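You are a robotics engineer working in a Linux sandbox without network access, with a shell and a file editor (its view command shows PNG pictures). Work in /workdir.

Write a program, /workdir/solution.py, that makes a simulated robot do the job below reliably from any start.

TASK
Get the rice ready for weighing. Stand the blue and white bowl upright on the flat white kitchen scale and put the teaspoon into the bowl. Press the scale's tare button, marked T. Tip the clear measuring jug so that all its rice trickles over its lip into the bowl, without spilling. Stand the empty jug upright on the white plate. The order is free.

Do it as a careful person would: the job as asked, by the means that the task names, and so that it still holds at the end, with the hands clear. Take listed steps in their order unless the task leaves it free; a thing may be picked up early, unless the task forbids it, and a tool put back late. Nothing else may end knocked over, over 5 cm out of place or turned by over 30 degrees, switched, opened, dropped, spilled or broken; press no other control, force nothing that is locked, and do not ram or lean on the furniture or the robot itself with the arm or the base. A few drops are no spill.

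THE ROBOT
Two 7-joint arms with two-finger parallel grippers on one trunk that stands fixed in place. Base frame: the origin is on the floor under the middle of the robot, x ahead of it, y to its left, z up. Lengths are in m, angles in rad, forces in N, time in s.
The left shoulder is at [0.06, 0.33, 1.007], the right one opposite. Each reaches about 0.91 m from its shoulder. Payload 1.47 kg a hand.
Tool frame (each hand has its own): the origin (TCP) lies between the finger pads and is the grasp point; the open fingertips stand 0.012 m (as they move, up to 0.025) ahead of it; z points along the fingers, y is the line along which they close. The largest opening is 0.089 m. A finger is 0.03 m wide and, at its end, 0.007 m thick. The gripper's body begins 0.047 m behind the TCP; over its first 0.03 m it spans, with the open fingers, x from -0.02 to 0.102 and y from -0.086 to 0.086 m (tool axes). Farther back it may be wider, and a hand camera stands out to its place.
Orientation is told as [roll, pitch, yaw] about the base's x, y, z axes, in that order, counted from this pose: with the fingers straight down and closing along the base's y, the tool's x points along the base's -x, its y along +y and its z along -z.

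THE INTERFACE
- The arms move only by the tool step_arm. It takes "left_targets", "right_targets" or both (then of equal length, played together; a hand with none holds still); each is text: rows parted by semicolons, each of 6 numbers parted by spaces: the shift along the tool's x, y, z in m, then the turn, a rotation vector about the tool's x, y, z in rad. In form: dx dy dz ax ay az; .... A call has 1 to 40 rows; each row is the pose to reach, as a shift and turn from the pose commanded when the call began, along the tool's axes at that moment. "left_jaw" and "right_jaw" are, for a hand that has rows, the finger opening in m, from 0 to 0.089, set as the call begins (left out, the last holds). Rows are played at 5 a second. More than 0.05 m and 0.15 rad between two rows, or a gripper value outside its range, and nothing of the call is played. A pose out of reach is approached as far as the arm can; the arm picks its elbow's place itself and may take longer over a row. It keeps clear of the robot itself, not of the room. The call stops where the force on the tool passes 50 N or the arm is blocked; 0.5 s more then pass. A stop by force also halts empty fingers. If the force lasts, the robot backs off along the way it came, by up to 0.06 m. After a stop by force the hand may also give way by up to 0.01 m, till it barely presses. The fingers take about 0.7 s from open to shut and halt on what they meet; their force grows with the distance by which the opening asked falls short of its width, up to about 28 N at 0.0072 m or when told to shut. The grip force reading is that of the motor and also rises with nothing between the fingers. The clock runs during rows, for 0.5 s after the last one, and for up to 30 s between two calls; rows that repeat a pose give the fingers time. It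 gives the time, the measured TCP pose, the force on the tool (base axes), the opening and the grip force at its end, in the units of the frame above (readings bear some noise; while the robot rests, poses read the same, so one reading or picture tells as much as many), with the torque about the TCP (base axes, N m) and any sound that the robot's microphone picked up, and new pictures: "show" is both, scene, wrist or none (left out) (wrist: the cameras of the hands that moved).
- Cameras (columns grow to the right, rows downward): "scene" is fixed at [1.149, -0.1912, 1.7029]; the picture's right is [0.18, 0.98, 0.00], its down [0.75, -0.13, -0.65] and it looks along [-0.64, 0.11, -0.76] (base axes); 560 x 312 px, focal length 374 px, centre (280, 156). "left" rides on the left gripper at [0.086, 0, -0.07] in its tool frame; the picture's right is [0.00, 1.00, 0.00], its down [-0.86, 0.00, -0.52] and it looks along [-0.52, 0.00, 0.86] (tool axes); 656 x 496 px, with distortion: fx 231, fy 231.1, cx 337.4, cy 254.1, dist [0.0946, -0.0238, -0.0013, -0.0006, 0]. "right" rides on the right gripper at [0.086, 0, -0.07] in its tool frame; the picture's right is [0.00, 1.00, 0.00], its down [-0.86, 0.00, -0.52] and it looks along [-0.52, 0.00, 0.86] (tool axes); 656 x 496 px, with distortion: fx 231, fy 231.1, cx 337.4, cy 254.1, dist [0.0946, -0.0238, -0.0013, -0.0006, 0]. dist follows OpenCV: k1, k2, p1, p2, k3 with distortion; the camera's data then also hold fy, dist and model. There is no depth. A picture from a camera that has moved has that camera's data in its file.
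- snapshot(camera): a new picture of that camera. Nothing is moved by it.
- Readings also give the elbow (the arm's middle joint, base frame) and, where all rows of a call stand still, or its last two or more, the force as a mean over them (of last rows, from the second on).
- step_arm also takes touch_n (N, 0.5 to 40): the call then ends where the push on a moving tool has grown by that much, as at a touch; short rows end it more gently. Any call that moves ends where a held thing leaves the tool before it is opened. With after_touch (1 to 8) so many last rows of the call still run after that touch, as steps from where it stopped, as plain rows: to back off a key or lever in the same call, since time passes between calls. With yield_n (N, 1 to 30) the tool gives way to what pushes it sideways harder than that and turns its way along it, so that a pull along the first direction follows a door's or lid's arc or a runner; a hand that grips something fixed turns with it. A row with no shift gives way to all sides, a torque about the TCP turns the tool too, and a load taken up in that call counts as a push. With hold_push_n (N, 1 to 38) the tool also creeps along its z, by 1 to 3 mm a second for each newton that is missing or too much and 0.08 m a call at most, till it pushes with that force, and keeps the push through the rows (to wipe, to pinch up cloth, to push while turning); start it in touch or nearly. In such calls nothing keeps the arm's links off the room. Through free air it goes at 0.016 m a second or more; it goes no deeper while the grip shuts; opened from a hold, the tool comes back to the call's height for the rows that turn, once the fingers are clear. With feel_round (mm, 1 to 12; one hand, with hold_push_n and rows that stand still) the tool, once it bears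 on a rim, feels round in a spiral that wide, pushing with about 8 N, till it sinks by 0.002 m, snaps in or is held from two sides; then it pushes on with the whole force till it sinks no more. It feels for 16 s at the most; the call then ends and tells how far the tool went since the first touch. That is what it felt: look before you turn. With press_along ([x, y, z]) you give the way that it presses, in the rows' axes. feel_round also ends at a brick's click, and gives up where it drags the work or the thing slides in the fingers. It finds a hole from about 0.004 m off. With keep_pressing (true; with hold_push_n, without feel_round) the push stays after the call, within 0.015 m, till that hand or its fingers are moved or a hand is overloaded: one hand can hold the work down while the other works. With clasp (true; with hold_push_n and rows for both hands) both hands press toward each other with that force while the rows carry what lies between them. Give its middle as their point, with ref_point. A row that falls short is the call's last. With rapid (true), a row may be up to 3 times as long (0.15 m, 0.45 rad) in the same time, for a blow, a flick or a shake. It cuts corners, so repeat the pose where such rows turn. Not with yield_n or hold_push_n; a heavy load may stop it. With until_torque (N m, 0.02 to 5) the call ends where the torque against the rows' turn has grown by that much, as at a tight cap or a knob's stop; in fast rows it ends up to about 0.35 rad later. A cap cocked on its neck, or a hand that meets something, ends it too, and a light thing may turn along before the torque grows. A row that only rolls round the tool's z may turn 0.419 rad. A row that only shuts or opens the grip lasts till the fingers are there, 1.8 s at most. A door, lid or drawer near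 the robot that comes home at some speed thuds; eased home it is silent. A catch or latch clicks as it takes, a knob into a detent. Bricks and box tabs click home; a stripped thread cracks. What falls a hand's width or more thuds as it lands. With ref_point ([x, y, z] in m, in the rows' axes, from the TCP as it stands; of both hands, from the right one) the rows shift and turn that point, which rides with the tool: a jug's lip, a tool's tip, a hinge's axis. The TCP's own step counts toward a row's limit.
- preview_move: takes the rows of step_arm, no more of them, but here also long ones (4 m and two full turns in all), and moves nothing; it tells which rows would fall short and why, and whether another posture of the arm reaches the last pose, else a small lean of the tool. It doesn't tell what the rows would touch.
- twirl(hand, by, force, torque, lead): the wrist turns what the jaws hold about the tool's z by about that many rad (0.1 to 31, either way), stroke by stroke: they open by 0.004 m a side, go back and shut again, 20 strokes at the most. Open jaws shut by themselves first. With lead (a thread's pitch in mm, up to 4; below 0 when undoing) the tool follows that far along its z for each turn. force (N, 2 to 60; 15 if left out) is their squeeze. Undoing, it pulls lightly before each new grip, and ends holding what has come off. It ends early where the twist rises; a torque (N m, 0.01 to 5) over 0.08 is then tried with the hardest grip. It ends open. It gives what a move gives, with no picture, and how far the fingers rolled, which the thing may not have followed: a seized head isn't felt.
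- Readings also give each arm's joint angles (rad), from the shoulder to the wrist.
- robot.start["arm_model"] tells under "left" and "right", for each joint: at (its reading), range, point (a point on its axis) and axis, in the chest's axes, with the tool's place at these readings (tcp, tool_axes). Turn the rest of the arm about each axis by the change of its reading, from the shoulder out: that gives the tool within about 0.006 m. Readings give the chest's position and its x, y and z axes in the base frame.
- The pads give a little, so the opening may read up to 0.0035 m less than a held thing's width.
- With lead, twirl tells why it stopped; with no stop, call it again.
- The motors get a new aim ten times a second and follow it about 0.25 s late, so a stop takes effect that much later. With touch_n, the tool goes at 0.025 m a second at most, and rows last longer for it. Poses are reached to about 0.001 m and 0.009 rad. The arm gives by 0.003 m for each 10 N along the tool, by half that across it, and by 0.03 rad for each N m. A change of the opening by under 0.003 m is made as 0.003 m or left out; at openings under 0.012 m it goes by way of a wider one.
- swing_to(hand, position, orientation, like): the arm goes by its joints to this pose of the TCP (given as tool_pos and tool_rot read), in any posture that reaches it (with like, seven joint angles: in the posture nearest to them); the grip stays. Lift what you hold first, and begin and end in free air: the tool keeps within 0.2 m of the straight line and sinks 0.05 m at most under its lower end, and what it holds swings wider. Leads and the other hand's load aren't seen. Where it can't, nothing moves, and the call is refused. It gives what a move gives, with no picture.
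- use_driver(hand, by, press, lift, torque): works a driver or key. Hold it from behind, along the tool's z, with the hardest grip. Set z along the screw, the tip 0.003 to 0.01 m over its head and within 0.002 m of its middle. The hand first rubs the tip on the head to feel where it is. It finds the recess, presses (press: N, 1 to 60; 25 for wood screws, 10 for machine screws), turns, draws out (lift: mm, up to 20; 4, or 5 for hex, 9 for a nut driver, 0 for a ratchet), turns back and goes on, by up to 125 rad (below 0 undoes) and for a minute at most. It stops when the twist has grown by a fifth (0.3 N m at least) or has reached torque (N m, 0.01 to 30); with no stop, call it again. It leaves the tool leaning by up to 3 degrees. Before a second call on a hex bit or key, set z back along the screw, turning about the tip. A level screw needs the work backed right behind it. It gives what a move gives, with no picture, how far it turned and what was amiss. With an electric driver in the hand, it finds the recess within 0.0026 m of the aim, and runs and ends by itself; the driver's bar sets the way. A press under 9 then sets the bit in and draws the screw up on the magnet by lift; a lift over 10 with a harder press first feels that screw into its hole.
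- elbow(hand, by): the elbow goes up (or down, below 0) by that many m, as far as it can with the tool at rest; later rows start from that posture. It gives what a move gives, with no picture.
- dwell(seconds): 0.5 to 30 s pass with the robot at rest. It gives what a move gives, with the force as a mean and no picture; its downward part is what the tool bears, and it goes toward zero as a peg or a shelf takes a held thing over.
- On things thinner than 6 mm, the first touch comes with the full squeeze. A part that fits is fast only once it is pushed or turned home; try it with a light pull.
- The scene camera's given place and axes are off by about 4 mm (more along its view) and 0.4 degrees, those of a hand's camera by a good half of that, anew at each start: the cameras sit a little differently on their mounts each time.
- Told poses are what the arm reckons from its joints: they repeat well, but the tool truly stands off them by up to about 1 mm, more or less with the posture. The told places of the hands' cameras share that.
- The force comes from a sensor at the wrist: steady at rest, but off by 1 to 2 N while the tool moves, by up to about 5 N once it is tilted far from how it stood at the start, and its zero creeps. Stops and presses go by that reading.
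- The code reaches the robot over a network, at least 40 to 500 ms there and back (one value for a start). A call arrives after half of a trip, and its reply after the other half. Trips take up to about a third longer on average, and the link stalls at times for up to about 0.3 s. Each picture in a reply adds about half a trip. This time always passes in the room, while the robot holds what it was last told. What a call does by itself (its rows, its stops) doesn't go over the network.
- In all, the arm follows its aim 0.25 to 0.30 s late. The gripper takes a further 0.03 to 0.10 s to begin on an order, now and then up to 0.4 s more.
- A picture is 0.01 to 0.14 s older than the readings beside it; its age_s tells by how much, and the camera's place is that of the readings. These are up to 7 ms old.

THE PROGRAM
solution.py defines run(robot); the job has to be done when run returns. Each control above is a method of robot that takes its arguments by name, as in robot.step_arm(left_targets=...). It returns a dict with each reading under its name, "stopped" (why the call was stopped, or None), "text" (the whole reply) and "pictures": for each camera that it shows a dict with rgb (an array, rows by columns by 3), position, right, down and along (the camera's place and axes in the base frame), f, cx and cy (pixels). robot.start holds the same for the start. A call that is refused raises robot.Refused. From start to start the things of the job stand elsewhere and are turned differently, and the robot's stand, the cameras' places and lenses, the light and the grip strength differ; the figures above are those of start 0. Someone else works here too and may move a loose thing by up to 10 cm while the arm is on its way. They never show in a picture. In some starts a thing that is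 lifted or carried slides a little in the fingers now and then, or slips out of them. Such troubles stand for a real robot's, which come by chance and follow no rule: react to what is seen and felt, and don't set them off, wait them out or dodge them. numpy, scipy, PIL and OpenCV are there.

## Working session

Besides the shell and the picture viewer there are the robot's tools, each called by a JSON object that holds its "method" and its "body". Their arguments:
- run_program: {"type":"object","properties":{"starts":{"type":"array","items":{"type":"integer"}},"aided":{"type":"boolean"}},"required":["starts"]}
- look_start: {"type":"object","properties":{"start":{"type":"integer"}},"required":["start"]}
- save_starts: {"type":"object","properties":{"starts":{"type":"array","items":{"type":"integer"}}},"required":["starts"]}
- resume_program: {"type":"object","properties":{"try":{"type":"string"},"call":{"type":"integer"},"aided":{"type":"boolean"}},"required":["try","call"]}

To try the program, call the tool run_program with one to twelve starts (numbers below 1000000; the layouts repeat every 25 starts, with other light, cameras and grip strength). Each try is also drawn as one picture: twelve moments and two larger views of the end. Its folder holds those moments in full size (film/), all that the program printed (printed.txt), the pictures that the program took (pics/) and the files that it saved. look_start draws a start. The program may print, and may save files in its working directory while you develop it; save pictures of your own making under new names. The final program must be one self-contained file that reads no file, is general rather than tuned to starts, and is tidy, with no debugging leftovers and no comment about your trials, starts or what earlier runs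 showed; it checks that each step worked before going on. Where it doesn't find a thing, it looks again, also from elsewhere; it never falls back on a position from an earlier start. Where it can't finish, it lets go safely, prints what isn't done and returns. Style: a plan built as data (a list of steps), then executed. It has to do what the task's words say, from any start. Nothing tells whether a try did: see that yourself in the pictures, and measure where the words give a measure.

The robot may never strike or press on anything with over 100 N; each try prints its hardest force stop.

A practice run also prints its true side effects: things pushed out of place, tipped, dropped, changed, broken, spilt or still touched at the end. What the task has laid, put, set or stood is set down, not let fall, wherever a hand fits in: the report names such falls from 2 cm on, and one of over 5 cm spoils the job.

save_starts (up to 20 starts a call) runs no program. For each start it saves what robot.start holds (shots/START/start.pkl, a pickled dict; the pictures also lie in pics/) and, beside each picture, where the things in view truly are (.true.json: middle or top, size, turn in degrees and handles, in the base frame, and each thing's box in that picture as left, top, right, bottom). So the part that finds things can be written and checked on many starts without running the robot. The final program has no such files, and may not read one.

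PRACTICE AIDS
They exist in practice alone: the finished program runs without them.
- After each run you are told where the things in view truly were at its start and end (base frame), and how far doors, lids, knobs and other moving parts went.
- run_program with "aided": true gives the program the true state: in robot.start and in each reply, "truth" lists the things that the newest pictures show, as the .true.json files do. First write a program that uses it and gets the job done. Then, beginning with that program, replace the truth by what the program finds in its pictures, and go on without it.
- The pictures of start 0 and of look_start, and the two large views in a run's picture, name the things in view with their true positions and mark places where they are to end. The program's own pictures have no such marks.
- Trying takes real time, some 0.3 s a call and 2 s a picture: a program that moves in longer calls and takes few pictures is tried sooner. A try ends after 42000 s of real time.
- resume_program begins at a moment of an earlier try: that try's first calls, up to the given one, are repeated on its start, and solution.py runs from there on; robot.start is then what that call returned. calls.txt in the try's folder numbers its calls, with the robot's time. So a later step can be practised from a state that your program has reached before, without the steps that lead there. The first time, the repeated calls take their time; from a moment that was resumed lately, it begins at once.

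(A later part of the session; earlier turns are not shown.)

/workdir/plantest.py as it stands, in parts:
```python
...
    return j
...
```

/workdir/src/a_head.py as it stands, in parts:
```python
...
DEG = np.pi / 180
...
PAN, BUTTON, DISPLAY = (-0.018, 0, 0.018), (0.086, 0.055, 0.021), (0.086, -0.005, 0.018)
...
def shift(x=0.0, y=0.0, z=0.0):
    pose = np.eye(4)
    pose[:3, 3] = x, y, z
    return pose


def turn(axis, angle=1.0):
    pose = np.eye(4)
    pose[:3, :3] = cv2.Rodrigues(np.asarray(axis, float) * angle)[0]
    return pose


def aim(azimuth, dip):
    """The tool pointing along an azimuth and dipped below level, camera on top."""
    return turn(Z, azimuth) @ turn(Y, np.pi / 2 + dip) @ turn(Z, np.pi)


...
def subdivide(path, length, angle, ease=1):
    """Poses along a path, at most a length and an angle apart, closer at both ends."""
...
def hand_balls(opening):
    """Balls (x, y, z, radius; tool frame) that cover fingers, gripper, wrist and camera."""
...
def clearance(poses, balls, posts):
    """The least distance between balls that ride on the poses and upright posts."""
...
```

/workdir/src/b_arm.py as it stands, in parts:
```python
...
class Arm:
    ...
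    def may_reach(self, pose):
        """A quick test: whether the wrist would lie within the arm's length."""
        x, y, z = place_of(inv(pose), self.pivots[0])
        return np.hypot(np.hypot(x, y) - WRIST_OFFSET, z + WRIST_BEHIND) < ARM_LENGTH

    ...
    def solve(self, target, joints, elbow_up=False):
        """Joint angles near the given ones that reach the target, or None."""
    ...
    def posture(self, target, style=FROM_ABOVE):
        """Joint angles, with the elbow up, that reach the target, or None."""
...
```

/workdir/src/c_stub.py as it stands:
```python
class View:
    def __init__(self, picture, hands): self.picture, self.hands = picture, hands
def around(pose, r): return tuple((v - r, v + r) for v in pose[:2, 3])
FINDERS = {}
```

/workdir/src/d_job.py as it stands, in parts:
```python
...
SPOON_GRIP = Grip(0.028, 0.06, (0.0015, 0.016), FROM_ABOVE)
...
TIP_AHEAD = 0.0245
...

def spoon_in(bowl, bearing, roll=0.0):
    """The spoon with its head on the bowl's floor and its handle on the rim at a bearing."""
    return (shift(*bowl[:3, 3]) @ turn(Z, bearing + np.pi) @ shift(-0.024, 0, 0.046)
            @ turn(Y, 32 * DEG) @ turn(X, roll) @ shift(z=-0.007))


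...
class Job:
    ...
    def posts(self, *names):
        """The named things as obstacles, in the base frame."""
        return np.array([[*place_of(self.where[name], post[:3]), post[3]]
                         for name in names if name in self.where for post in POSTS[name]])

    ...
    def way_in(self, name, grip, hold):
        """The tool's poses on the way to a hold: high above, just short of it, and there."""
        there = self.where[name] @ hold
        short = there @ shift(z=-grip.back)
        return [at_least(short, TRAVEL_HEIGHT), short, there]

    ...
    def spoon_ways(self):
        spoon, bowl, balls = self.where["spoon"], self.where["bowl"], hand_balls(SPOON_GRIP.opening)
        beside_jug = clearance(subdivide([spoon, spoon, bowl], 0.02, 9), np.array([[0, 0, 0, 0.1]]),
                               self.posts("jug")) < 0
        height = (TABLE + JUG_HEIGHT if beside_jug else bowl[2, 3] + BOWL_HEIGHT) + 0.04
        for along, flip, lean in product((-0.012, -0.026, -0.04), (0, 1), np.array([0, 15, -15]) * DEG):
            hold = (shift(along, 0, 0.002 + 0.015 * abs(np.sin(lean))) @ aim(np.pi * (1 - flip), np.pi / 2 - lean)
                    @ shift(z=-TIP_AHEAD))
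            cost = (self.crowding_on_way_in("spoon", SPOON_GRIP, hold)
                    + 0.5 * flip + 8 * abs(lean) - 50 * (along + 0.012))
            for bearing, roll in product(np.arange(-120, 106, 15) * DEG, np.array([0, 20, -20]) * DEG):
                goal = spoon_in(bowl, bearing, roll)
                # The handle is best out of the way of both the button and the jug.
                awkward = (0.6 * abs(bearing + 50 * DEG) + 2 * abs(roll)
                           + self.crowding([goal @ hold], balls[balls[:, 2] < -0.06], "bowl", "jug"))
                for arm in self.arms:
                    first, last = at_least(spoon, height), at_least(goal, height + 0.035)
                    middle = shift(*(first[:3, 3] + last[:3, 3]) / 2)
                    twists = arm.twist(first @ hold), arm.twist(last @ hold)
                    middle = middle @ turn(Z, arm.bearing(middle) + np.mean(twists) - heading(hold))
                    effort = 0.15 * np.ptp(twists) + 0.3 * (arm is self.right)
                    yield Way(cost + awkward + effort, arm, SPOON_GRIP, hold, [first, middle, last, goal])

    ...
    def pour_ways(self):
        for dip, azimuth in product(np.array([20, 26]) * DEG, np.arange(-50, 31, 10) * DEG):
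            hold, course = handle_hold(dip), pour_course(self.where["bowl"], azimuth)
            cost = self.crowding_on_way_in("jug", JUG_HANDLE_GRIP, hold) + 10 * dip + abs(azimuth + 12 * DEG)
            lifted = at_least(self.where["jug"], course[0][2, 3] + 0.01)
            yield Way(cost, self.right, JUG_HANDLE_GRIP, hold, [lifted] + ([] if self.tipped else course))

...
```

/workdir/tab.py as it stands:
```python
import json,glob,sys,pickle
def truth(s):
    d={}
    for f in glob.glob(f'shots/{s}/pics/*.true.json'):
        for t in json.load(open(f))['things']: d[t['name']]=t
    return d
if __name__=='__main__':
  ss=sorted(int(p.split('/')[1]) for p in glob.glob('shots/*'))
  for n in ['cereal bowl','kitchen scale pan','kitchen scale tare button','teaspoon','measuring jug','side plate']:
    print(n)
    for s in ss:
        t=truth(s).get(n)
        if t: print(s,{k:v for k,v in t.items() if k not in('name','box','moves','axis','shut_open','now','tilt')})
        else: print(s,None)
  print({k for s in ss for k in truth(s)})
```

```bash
                    for h in ('left', 'right'):
                        P = shift(*s.st[h + '_tool_pos']); P[:3, :3] = Rotation.from_euler('xyz', s.st[h + '_tool_rot']).as_matrix() @ FINGERS_DOWN
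                        if s.st[h + '_gripper_force'] > 5 and norm(P[:3, 3] - t['centre']) < .13: rel = f" inhand {place_of(inv(P), t['centre']).round(3)}"
                    ch.append(f"{n} {t['centre']} y{t.get('yaw')} t{t.get('tilt')}{rel or (' FREE' if o else '')}")
        return ch
    def __getattr__(s, k):
        def f(**a):
            try: r = getattr(s.r, k)(**a)
            except s.Refused as e:
                OUT.append(f'REFUSED {k} {stack()} {e}'); raise
            s.st.update(r); ch = s.note(r); tag = stack()
            h = a.get('hand') or a.get('camera') or ('left' if 'left_targets' in a else 'right')
            if k == 'snapshot':
                p = dict(r['pictures'][h]); p['png'] = cv2.imencode('.png', p.pop('rgb'))[1]
                LOG.append(dict(tag=tag, cam=h, pic=p, truth=dict(TR), st={x: v for x, v in s.st.items() if x.startswith(('left_', 'right_')) or x == 't'}))
                OUT.append(f'   pic {len(LOG) - 1} {h} {tag} ' + ' | '.join(ch))
            else:
                ex = [l[:130] for l in r['text'].split('\n') if not l.startswith(('t:', 'left_', 'right_', 'chest', 'left joints', 'right joints'))]
                OUT.append(f"{s.st['t']} {h[0]} {tag} p{s.st[h + '_tool_pos']} f{s.st[h + '_ft_force']} m{s.st[h + '_torque']} g{s.st[h + '_finger_gap']} q{np.round(s.st[h + '_joint angles'], 2).tolist()} {ex or ''} " + ' | '.join(ch))
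            return r
        return f
if not FINDERS:
    FINDERS.update({n: (lambda v, a, w, n=n: true_pose(n)) for n in ('scale', 'plate', 'bowl', 'rice', 'jug', 'spoon')})
_see = Job.see
def see(self, name, *a, **k):
    t0 = time.process_time(); ok = _see(self, name, *a, **k); msg = f'   see {name} {ok} cpu {time.process_time() - t0:.1f}'
    if ok:
        msg += f' at {self.where[name][:3, 3]} {heading(self.where[name]) / DEG:.0f}'
        if ('jug' if name == 'rice' else name) in TR:
            o, r = difference(true_pose(name), self.where[name]); msg += f' ERR {(o * 1000).round(1)} {r[2] / DEG:.1f}'
    OUT.append(msg); return ok
Job.see = see
_run = run
def run(robot):
    try: _run(Spy(robot))
    finally:
        pickle.dump(LOG, open('log.pkl', 'wb')); open('trace.txt', 'w').write('\n'.join(OUT) + '\n')
E
cat > build.sh <<'E'
#!/bin/sh
# build.sh truth|dev|final
cd /workdir
case $1 in
truth) cat src/a_head.py src/b_arm.py src/c_stub.py src/d_job.py src/z_dev.py > solution.py;;
dev) cat src/a_head.py src/b_arm.py src/c_eyes.py src/d_job.py src/z_dev.py > solution.py;;
final) cat src/a_head.py src/b_arm.py src/c_eyes.py src/d_job.py > solution.py;;
esac
if [ -f src/c_eyes.py ]; then cat src/a_head.py src/b_arm.py src/c_eyes.py src/d_job.py src/z_dev.py > dev.py; else cp solution.py dev.py; fi
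E
chmod +x build.sh; ./build.sh truth
cat > plantest.py <<'E'
import pickle,time,sys
from dev import *
import dev
from tab import truth
print=dev._print
class R: pass
def job_for(s):
    r=R(); r.start=pickle.load(open(f'shots/{s}/start.pkl','rb')); j=Job(r)
    T={NAMES[k]:v for k,v in truth(s).items() if k in NAMES}
    j.where={n:true_pose(n,T) for n in T}
    return j
def desc(j,name,ways):
    t=time.time(); w=j.choose(name,ways); t=time.time()-t
    if w is None: return None,f'{name} NONE {t:.1f}s'
    path=j.way_in(name,w.grip,w.hold)+[p@w.hold for p in w.course]
    lw=w.arm.leeway(path,w.arm.posture(path[0],w.grip.style))
    return w,f"{name} {w.arm.side[0]} c{w.cost:.1f} lw{lw:.2f} tw{w.arm.twist(path[2])/DEG:.0f}>{w.arm.twist(path[-1])/DEG:.0f} h{heading(w.course[-1])/DEG if w.course else 0:.0f} {t:.1f}s"
def whole(j):
    o=[]
    w,m=desc(j,'bowl',j.bowl_ways());o.append(m); j.where['bowl']=j.where['scale']@shift(*PAN)
    w,m=desc(j,'spoon',j.spoon_ways());o.append(m); j.where['spoon']=w.course[-1] if w else spoon_in(j.where['bowl'],-1)
    w,m=desc(j,'scale',j.button_ways());o.append(m)
    w,m=desc(j,'jug',j.pour_ways())
    if w is None:
        w,m=desc(j,'jug',j.turning_ways());o.append('T'+m)
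        if w: j.where['jug']=w.course[-1]; w,m=desc(j,'jug',j.pour_ways())
    o.append(m); return ' | '.join(o)
if __name__=='__main__':
    for s in range(25): print(s,whole(job_for(s)))
E
python3 plantest.py
```

```text
/dev/vda        252G  1.7G   80G   3% /
               total        used        free      shared  buff/cache   available
Mem:               3           0           3           0           0           3
0 bowl l c0.5 lw0.29 tw90>90 h-18 0.1s | spoon r c3.1 lw0.36 tw-101>-27 h180 0.2s | scale l c0.8 lw0.45 tw44>44 h0 0.1s | jug r c3.6 lw0.53 tw80>-23 h160 0.1s
1 bowl l c0.5 lw0.34 tw90>90 h-31 0.1s | spoon l c0.4 lw0.43 tw87>-35 h120 0.2s | scale l c0.5 lw0.46 tw45>45 h0 0.1s | jug r c3.5 lw0.41 tw47>-19 h170 0.0s
2 bowl l c0.6 lw0.47 tw55>56 h-42 0.1s | spoon l c0.6 lw0.33 tw-77>-21 h135 0.2s | scale l c0.5 lw0.46 tw45>45 h0 0.1s | jug r c3.5 lw0.49 tw73>-19 h170 0.0s
3 bowl l c0.5 lw0.33 tw90>90 h-36 0.1s | spoon l c0.6 lw0.41 tw136>-35 h120 0.2s | scale l c0.5 lw0.46 tw45>45 h0 0.1s | Tjug r c1.9 lw0.31 tw154>-17 h25 0.2s | jug r c3.5 lw0.41 tw102>-19 h170 0.0s
4 bowl l c0.5 lw0.31 tw-90>-90 h-40 0.1s | spoon l c0.2 lw0.43 tw-77>-29 h120 0.2s | scale l c0.3 lw0.53 tw60>60 h0 0.1s | Tjug r c0.3 lw0.90 tw33>-11 h0 0.1s | jug r c3.5 lw0.48 tw75>-17 h170 0.0s
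5 bowl l c0.5 lw0.36 tw90>90 h-34 0.1s | spoon l c0.2 lw0.42 tw-73>-26 h135 0.2s | scale l c0.7 lw0.44 tw44>44 h0 0.1s | Tjug r c1.2 lw0.67 tw128>-31 h-0 0.1s | jug r c3.6 lw0.34 tw61>-30 h160 0.0s
6 bowl l c0.5 lw0.31 tw-90>-90 h-14 0.1s | spoon l c0.4 lw0.41 tw94>-31 h120 0.2s | scale l c0.3 lw0.52 tw60>60 h0 0.1s | Tjug r c1.2 lw0.64 tw140>-20 h0 0.1s | jug r c3.5 lw0.38 tw74>-15 h170 0.0s
7 bowl l c0.6 lw0.38 tw-54>-56 h-22 0.1s | spoon NONE 0.2s | scale l c0.5 lw0.64 tw45>45 h0 0.1s | jug r c3.5 lw0.51 tw74>-24 h170 0.0s
8 bowl l c0.5 lw0.30 tw90>90 h-42 0.1s | spoon l c0.4 lw0.30 tw-158>-25 h135 0.2s | scale l c0.5 lw0.56 tw45>45 h0 0.1s | jug r c3.5 lw0.39 tw68>-22 h170 0.0s
9 bowl l c0.5 lw0.37 tw-90>-90 h-21 0.1s | spoon l c0.1 lw0.32 tw-38>-19 h135 0.2s | scale l c0.8 lw0.45 tw44>44 h0 0.1s | Tjug r c1.8 lw0.29 tw-155>12 h-0 0.1s | jug r c3.6 lw0.53 tw78>-23 h160 0.0s
10 bowl l c0.6 lw0.45 tw-55>-56 h-37 0.1s | spoon l c2.1 lw0.37 tw17>-29 h120 0.2s | scale l c0.3 lw0.53 tw60>60 h0 0.1s | Tjug r c1.4 lw0.47 tw4>154 h-15 0.2s | jug r c3.6 lw0.28 tw57>-27 h160 0.1s
11 bowl l c0.6 lw0.41 tw-55>-56 h-37 0.1s | spoon l c0.6 lw0.24 tw161>-33 h120 0.6s | scale l c0.3 lw0.64 tw60>60 h0 0.1s | Tjug r c1.2 lw0.37 tw4>160 h-0 0.1s | jug r c3.6 lw0.30 tw65>-31 h160 0.1s
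12 bowl l c0.6 lw0.30 tw-54>-56 h-42 0.1s | spoon l c0.6 lw0.31 tw148>-29 h120 0.2s | scale l c0.3 lw0.53 tw60>60 h0 0.1s | jug r c4.6 lw0.06 tw115>-11 h170 0.1s
13 bowl l c0.5 lw0.34 tw-90>-90 h-18 0.1s | spoon l c0.1 lw0.36 tw-26>-25 h135 0.2s | scale l c0.5 lw0.56 tw45>45 h0 0.1s | jug r c3.5 lw0.39 tw51>-22 h170 0.0s
14 bowl l c0.5 lw0.30 tw90>90 h-41 0.1s | spoon r c0.8 lw0.39 tw84>-74 h135 0.3s | scale l c0.3 lw0.52 tw60>60 h0 0.1s | Tjug r c2.2 lw0.31 tw-15>163 h0 0.5s | jug r c3.5 lw0.54 tw78>-15 h170 0.0s
15 bowl l c0.5 lw0.32 tw90>90 h-33 0.1s | spoon l c0.3 lw0.38 tw-98>-21 h135 0.2s | scale l c0.5 lw0.46 tw45>45 h0 0.1s | jug r c3.5 lw0.33 tw38>-19 h170 0.0s
16 bowl l c0.5 lw0.37 tw90>90 h-35 0.1s | spoon l c0.5 lw0.37 tw141>-26 h135 0.2s | scale l c0.7 lw0.44 tw44>44 h0 0.1s | jug r c3.6 lw0.34 tw60>-30 h160 0.0s
17 bowl l c0.8 lw0.55 tw20>24 h-31 0.2s | spoon l c0.3 lw0.34 tw-133>-21 h135 0.2s | scale l c0.5 lw0.46 tw45>45 h0 0.1s | jug r c3.5 lw0.42 tw68>-19 h170 0.0s
18 bowl l c0.8 lw0.43 tw19>23 h-27 0.1s | spoon l c2.4 lw0.29 tw25>-38 h120 0.2s | scale l c0.5 lw0.64 tw45>45 h0 0.1s | Tjug r c1.2 lw0.54 tw-1>154 h0 0.1s | jug r c3.5 lw0.33 tw57>-24 h170 0.0s
19 bowl l c0.5 lw0.32 tw90>90 h-34 0.1s | spoon l c0.2 lw0.45 tw-80>-26 h135 0.2s | scale l c0.7 lw0.44 tw44>44 h0 0.1s | jug r c3.6 lw0.33 tw87>-30 h160 0.0s
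20 bowl l c0.5 lw0.30 tw90>90 h-42 0.1s | spoon l c0.1 lw0.30 tw-20>-25 h135 0.2s | scale l c0.5 lw0.56 tw45>45 h0 0.1s | Tjug r c1.2 lw0.82 tw130>-32 h-0 0.1s | jug r c3.5 lw0.30 tw59>-22 h170 0.0s
21 bowl l c0.6 lw0.31 tw-90>-56 h11 0.1s | spoon l c0.4 lw0.30 tw127>-25 h135 0.2s | scale l c0.5 lw0.56 tw45>45 h0 0.1s | jug r c3.5 lw0.39 tw68>-22 h170 0.0s
22 bowl l c0.6 lw0.45 tw55>56 h-23 0.1s | spoon r c3.0 lw0.43 tw43>-63 h150 0.2s | scale l c0.5 lw0.46 tw45>45 h0 0.1s | jug r c3.5 lw0.49 tw73>-19 h170 0.0s
23 bowl l c0.5 lw0.31 tw-90>-90 h-26 0.1s | spoon l c0.5 lw0.36 tw124>-33 h120 0.2s | scale l c0.3 lw0.64 tw60>60 h0 0.1s | jug r c3.5 lw0.32 tw70>-21 h170 0.0s
24 bowl l c0.5 lw0.30 tw-90>-90 h-16 0.1s | spoon l c0.6 lw0.38 tw82>-22 h135 0.2s | scale l c0.7 lw0.33 tw44>44 h0 0.1s | Tjug r c1.2 lw0.51 tw14>-11 h-0 0.1s | jug r c3.6 lw0.45 tw73>-27 h160 0.0s
```

```bash
cd /workdir; cat > t1.py <<'E'
from plantest import *
j=job_for(7); j.where['bowl']=j.where['scale']@shift(*PAN)
for along, flip, lean in product((-0.012,), (0, 1), np.array([0, 15, -15]) * DEG):
    hold = (shift(along, 0, 0.002 + 0.015 * abs(np.sin(lean))) @ aim(np.pi * (1 - flip), np.pi / 2 - lean)@ shift(z=-TIP_AHEAD))
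    path = subdivide(j.way_in('spoon', SPOON_GRIP, hold), 0.03, 1.0); B=hand_balls(.028)
    print(flip,lean,[round(clearance(path,B,j.posts(n)),3) for n in('jug','bowl')], 'goal',[round(clearance([spoon_in(j.where['bowl'],-1)@hold],b[None],j.posts('bowl')),3) for b in B[-2:]])
for s in (4,12,24):
    j=job_for(s); j.where['bowl']=j.where['scale']@shift(*PAN)
    w=min(j.pour_ways(),key=lambda w:w.cost); print(s,w.cost)
    path=j.way_in('jug',w.grip,w.hold)+[p@w.hold for p in w.course]
    q=w.arm.posture(path[0],w.grip.style)
    for p in path[:6]+path[-1:]:
        q=w.arm.solve(p,q) if q is not None else None; print(p[:3,3],w.arm.may_reach(p),q)
E
python3 t1.py
```

```text
0 0.0 [np.float64(-0.026), np.float64(0.109)] goal [np.float64(0.084), np.float64(0.085)]
0 0.2617993877991494 [np.float64(0.001), np.float64(0.126)] goal [np.float64(0.082), np.float64(0.09)]
0 -0.2617993877991494 [np.float64(-0.034), np.float64(0.098)] goal [np.float64(0.086), np.float64(0.079)]
1 0.0 [np.float64(0.007), np.float64(0.131)] goal [np.float64(0.026), np.float64(-0.003)]
1 0.2617993877991494 [np.float64(-0.03), np.float64(0.109)] goal [np.float64(0.053), np.float64(0.026)]
1 -0.2617993877991494 [np.float64(0.048), np.float64(0.15)] goal [np.float64(0.001), np.float64(-0.003)]
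4 3.5255650890285457
[ 0.6159 -0.2986  1.02  ] False None
[ 0.6159 -0.2986  0.8737] False None
[ 0.5713 -0.244   0.8482] True None
[ 0.5713 -0.244   0.9794] True None
[0.3959 0.0468 0.9694] True None
[0.3975 0.0465 1.0301] True None
[0.631  0.0054 1.0435] True None
12 3.5255650890285457
[ 0.6138 -0.2999  1.02  ] False [-0.3121  1.156   0.      0.4743  1.0244  2.3174 -2.0425]
[ 0.6138 -0.2999  0.8737] True [-0.2501  1.2196 -0.1125  0.7247  0.9327  2.1422 -2.3679]
[ 0.5783 -0.239   0.8482] True [-0.1065  0.9878 -0.1499  1.2108  0.9235  1.9361 -2.5304]
[ 0.5783 -0.239   0.9794] True [-0.125   0.7971 -0.1452  1.1821  0.9623  2.0807 -2.3523]
[0.3959 0.0468 0.9694] True [ 0.4798 -0.1513  0.1695  2.5388  2.0465  0.7449 -2.4608]
[0.3975 0.0465 1.0301] True [ 0.4639 -0.201   0.0769  2.4452  1.6763  0.9196 -1.6565]
[0.631  0.0054 1.0435] True [ 0.1963  0.7142 -0.0776  1.4865  1.7066  1.69   -0.1084]
24 3.5255650890285457
[ 0.6873 -0.2274  1.02  ] False None
[ 0.6873 -0.2274  0.8737] False None
[ 0.6617 -0.1617  0.8482] True None
[ 0.6617 -0.1617  0.9794] True None
[0.4959 0.0968 0.9694] True None
[0.4975 0.0965 1.0301] True None
[0.731  0.0554 1.0435] False None
```

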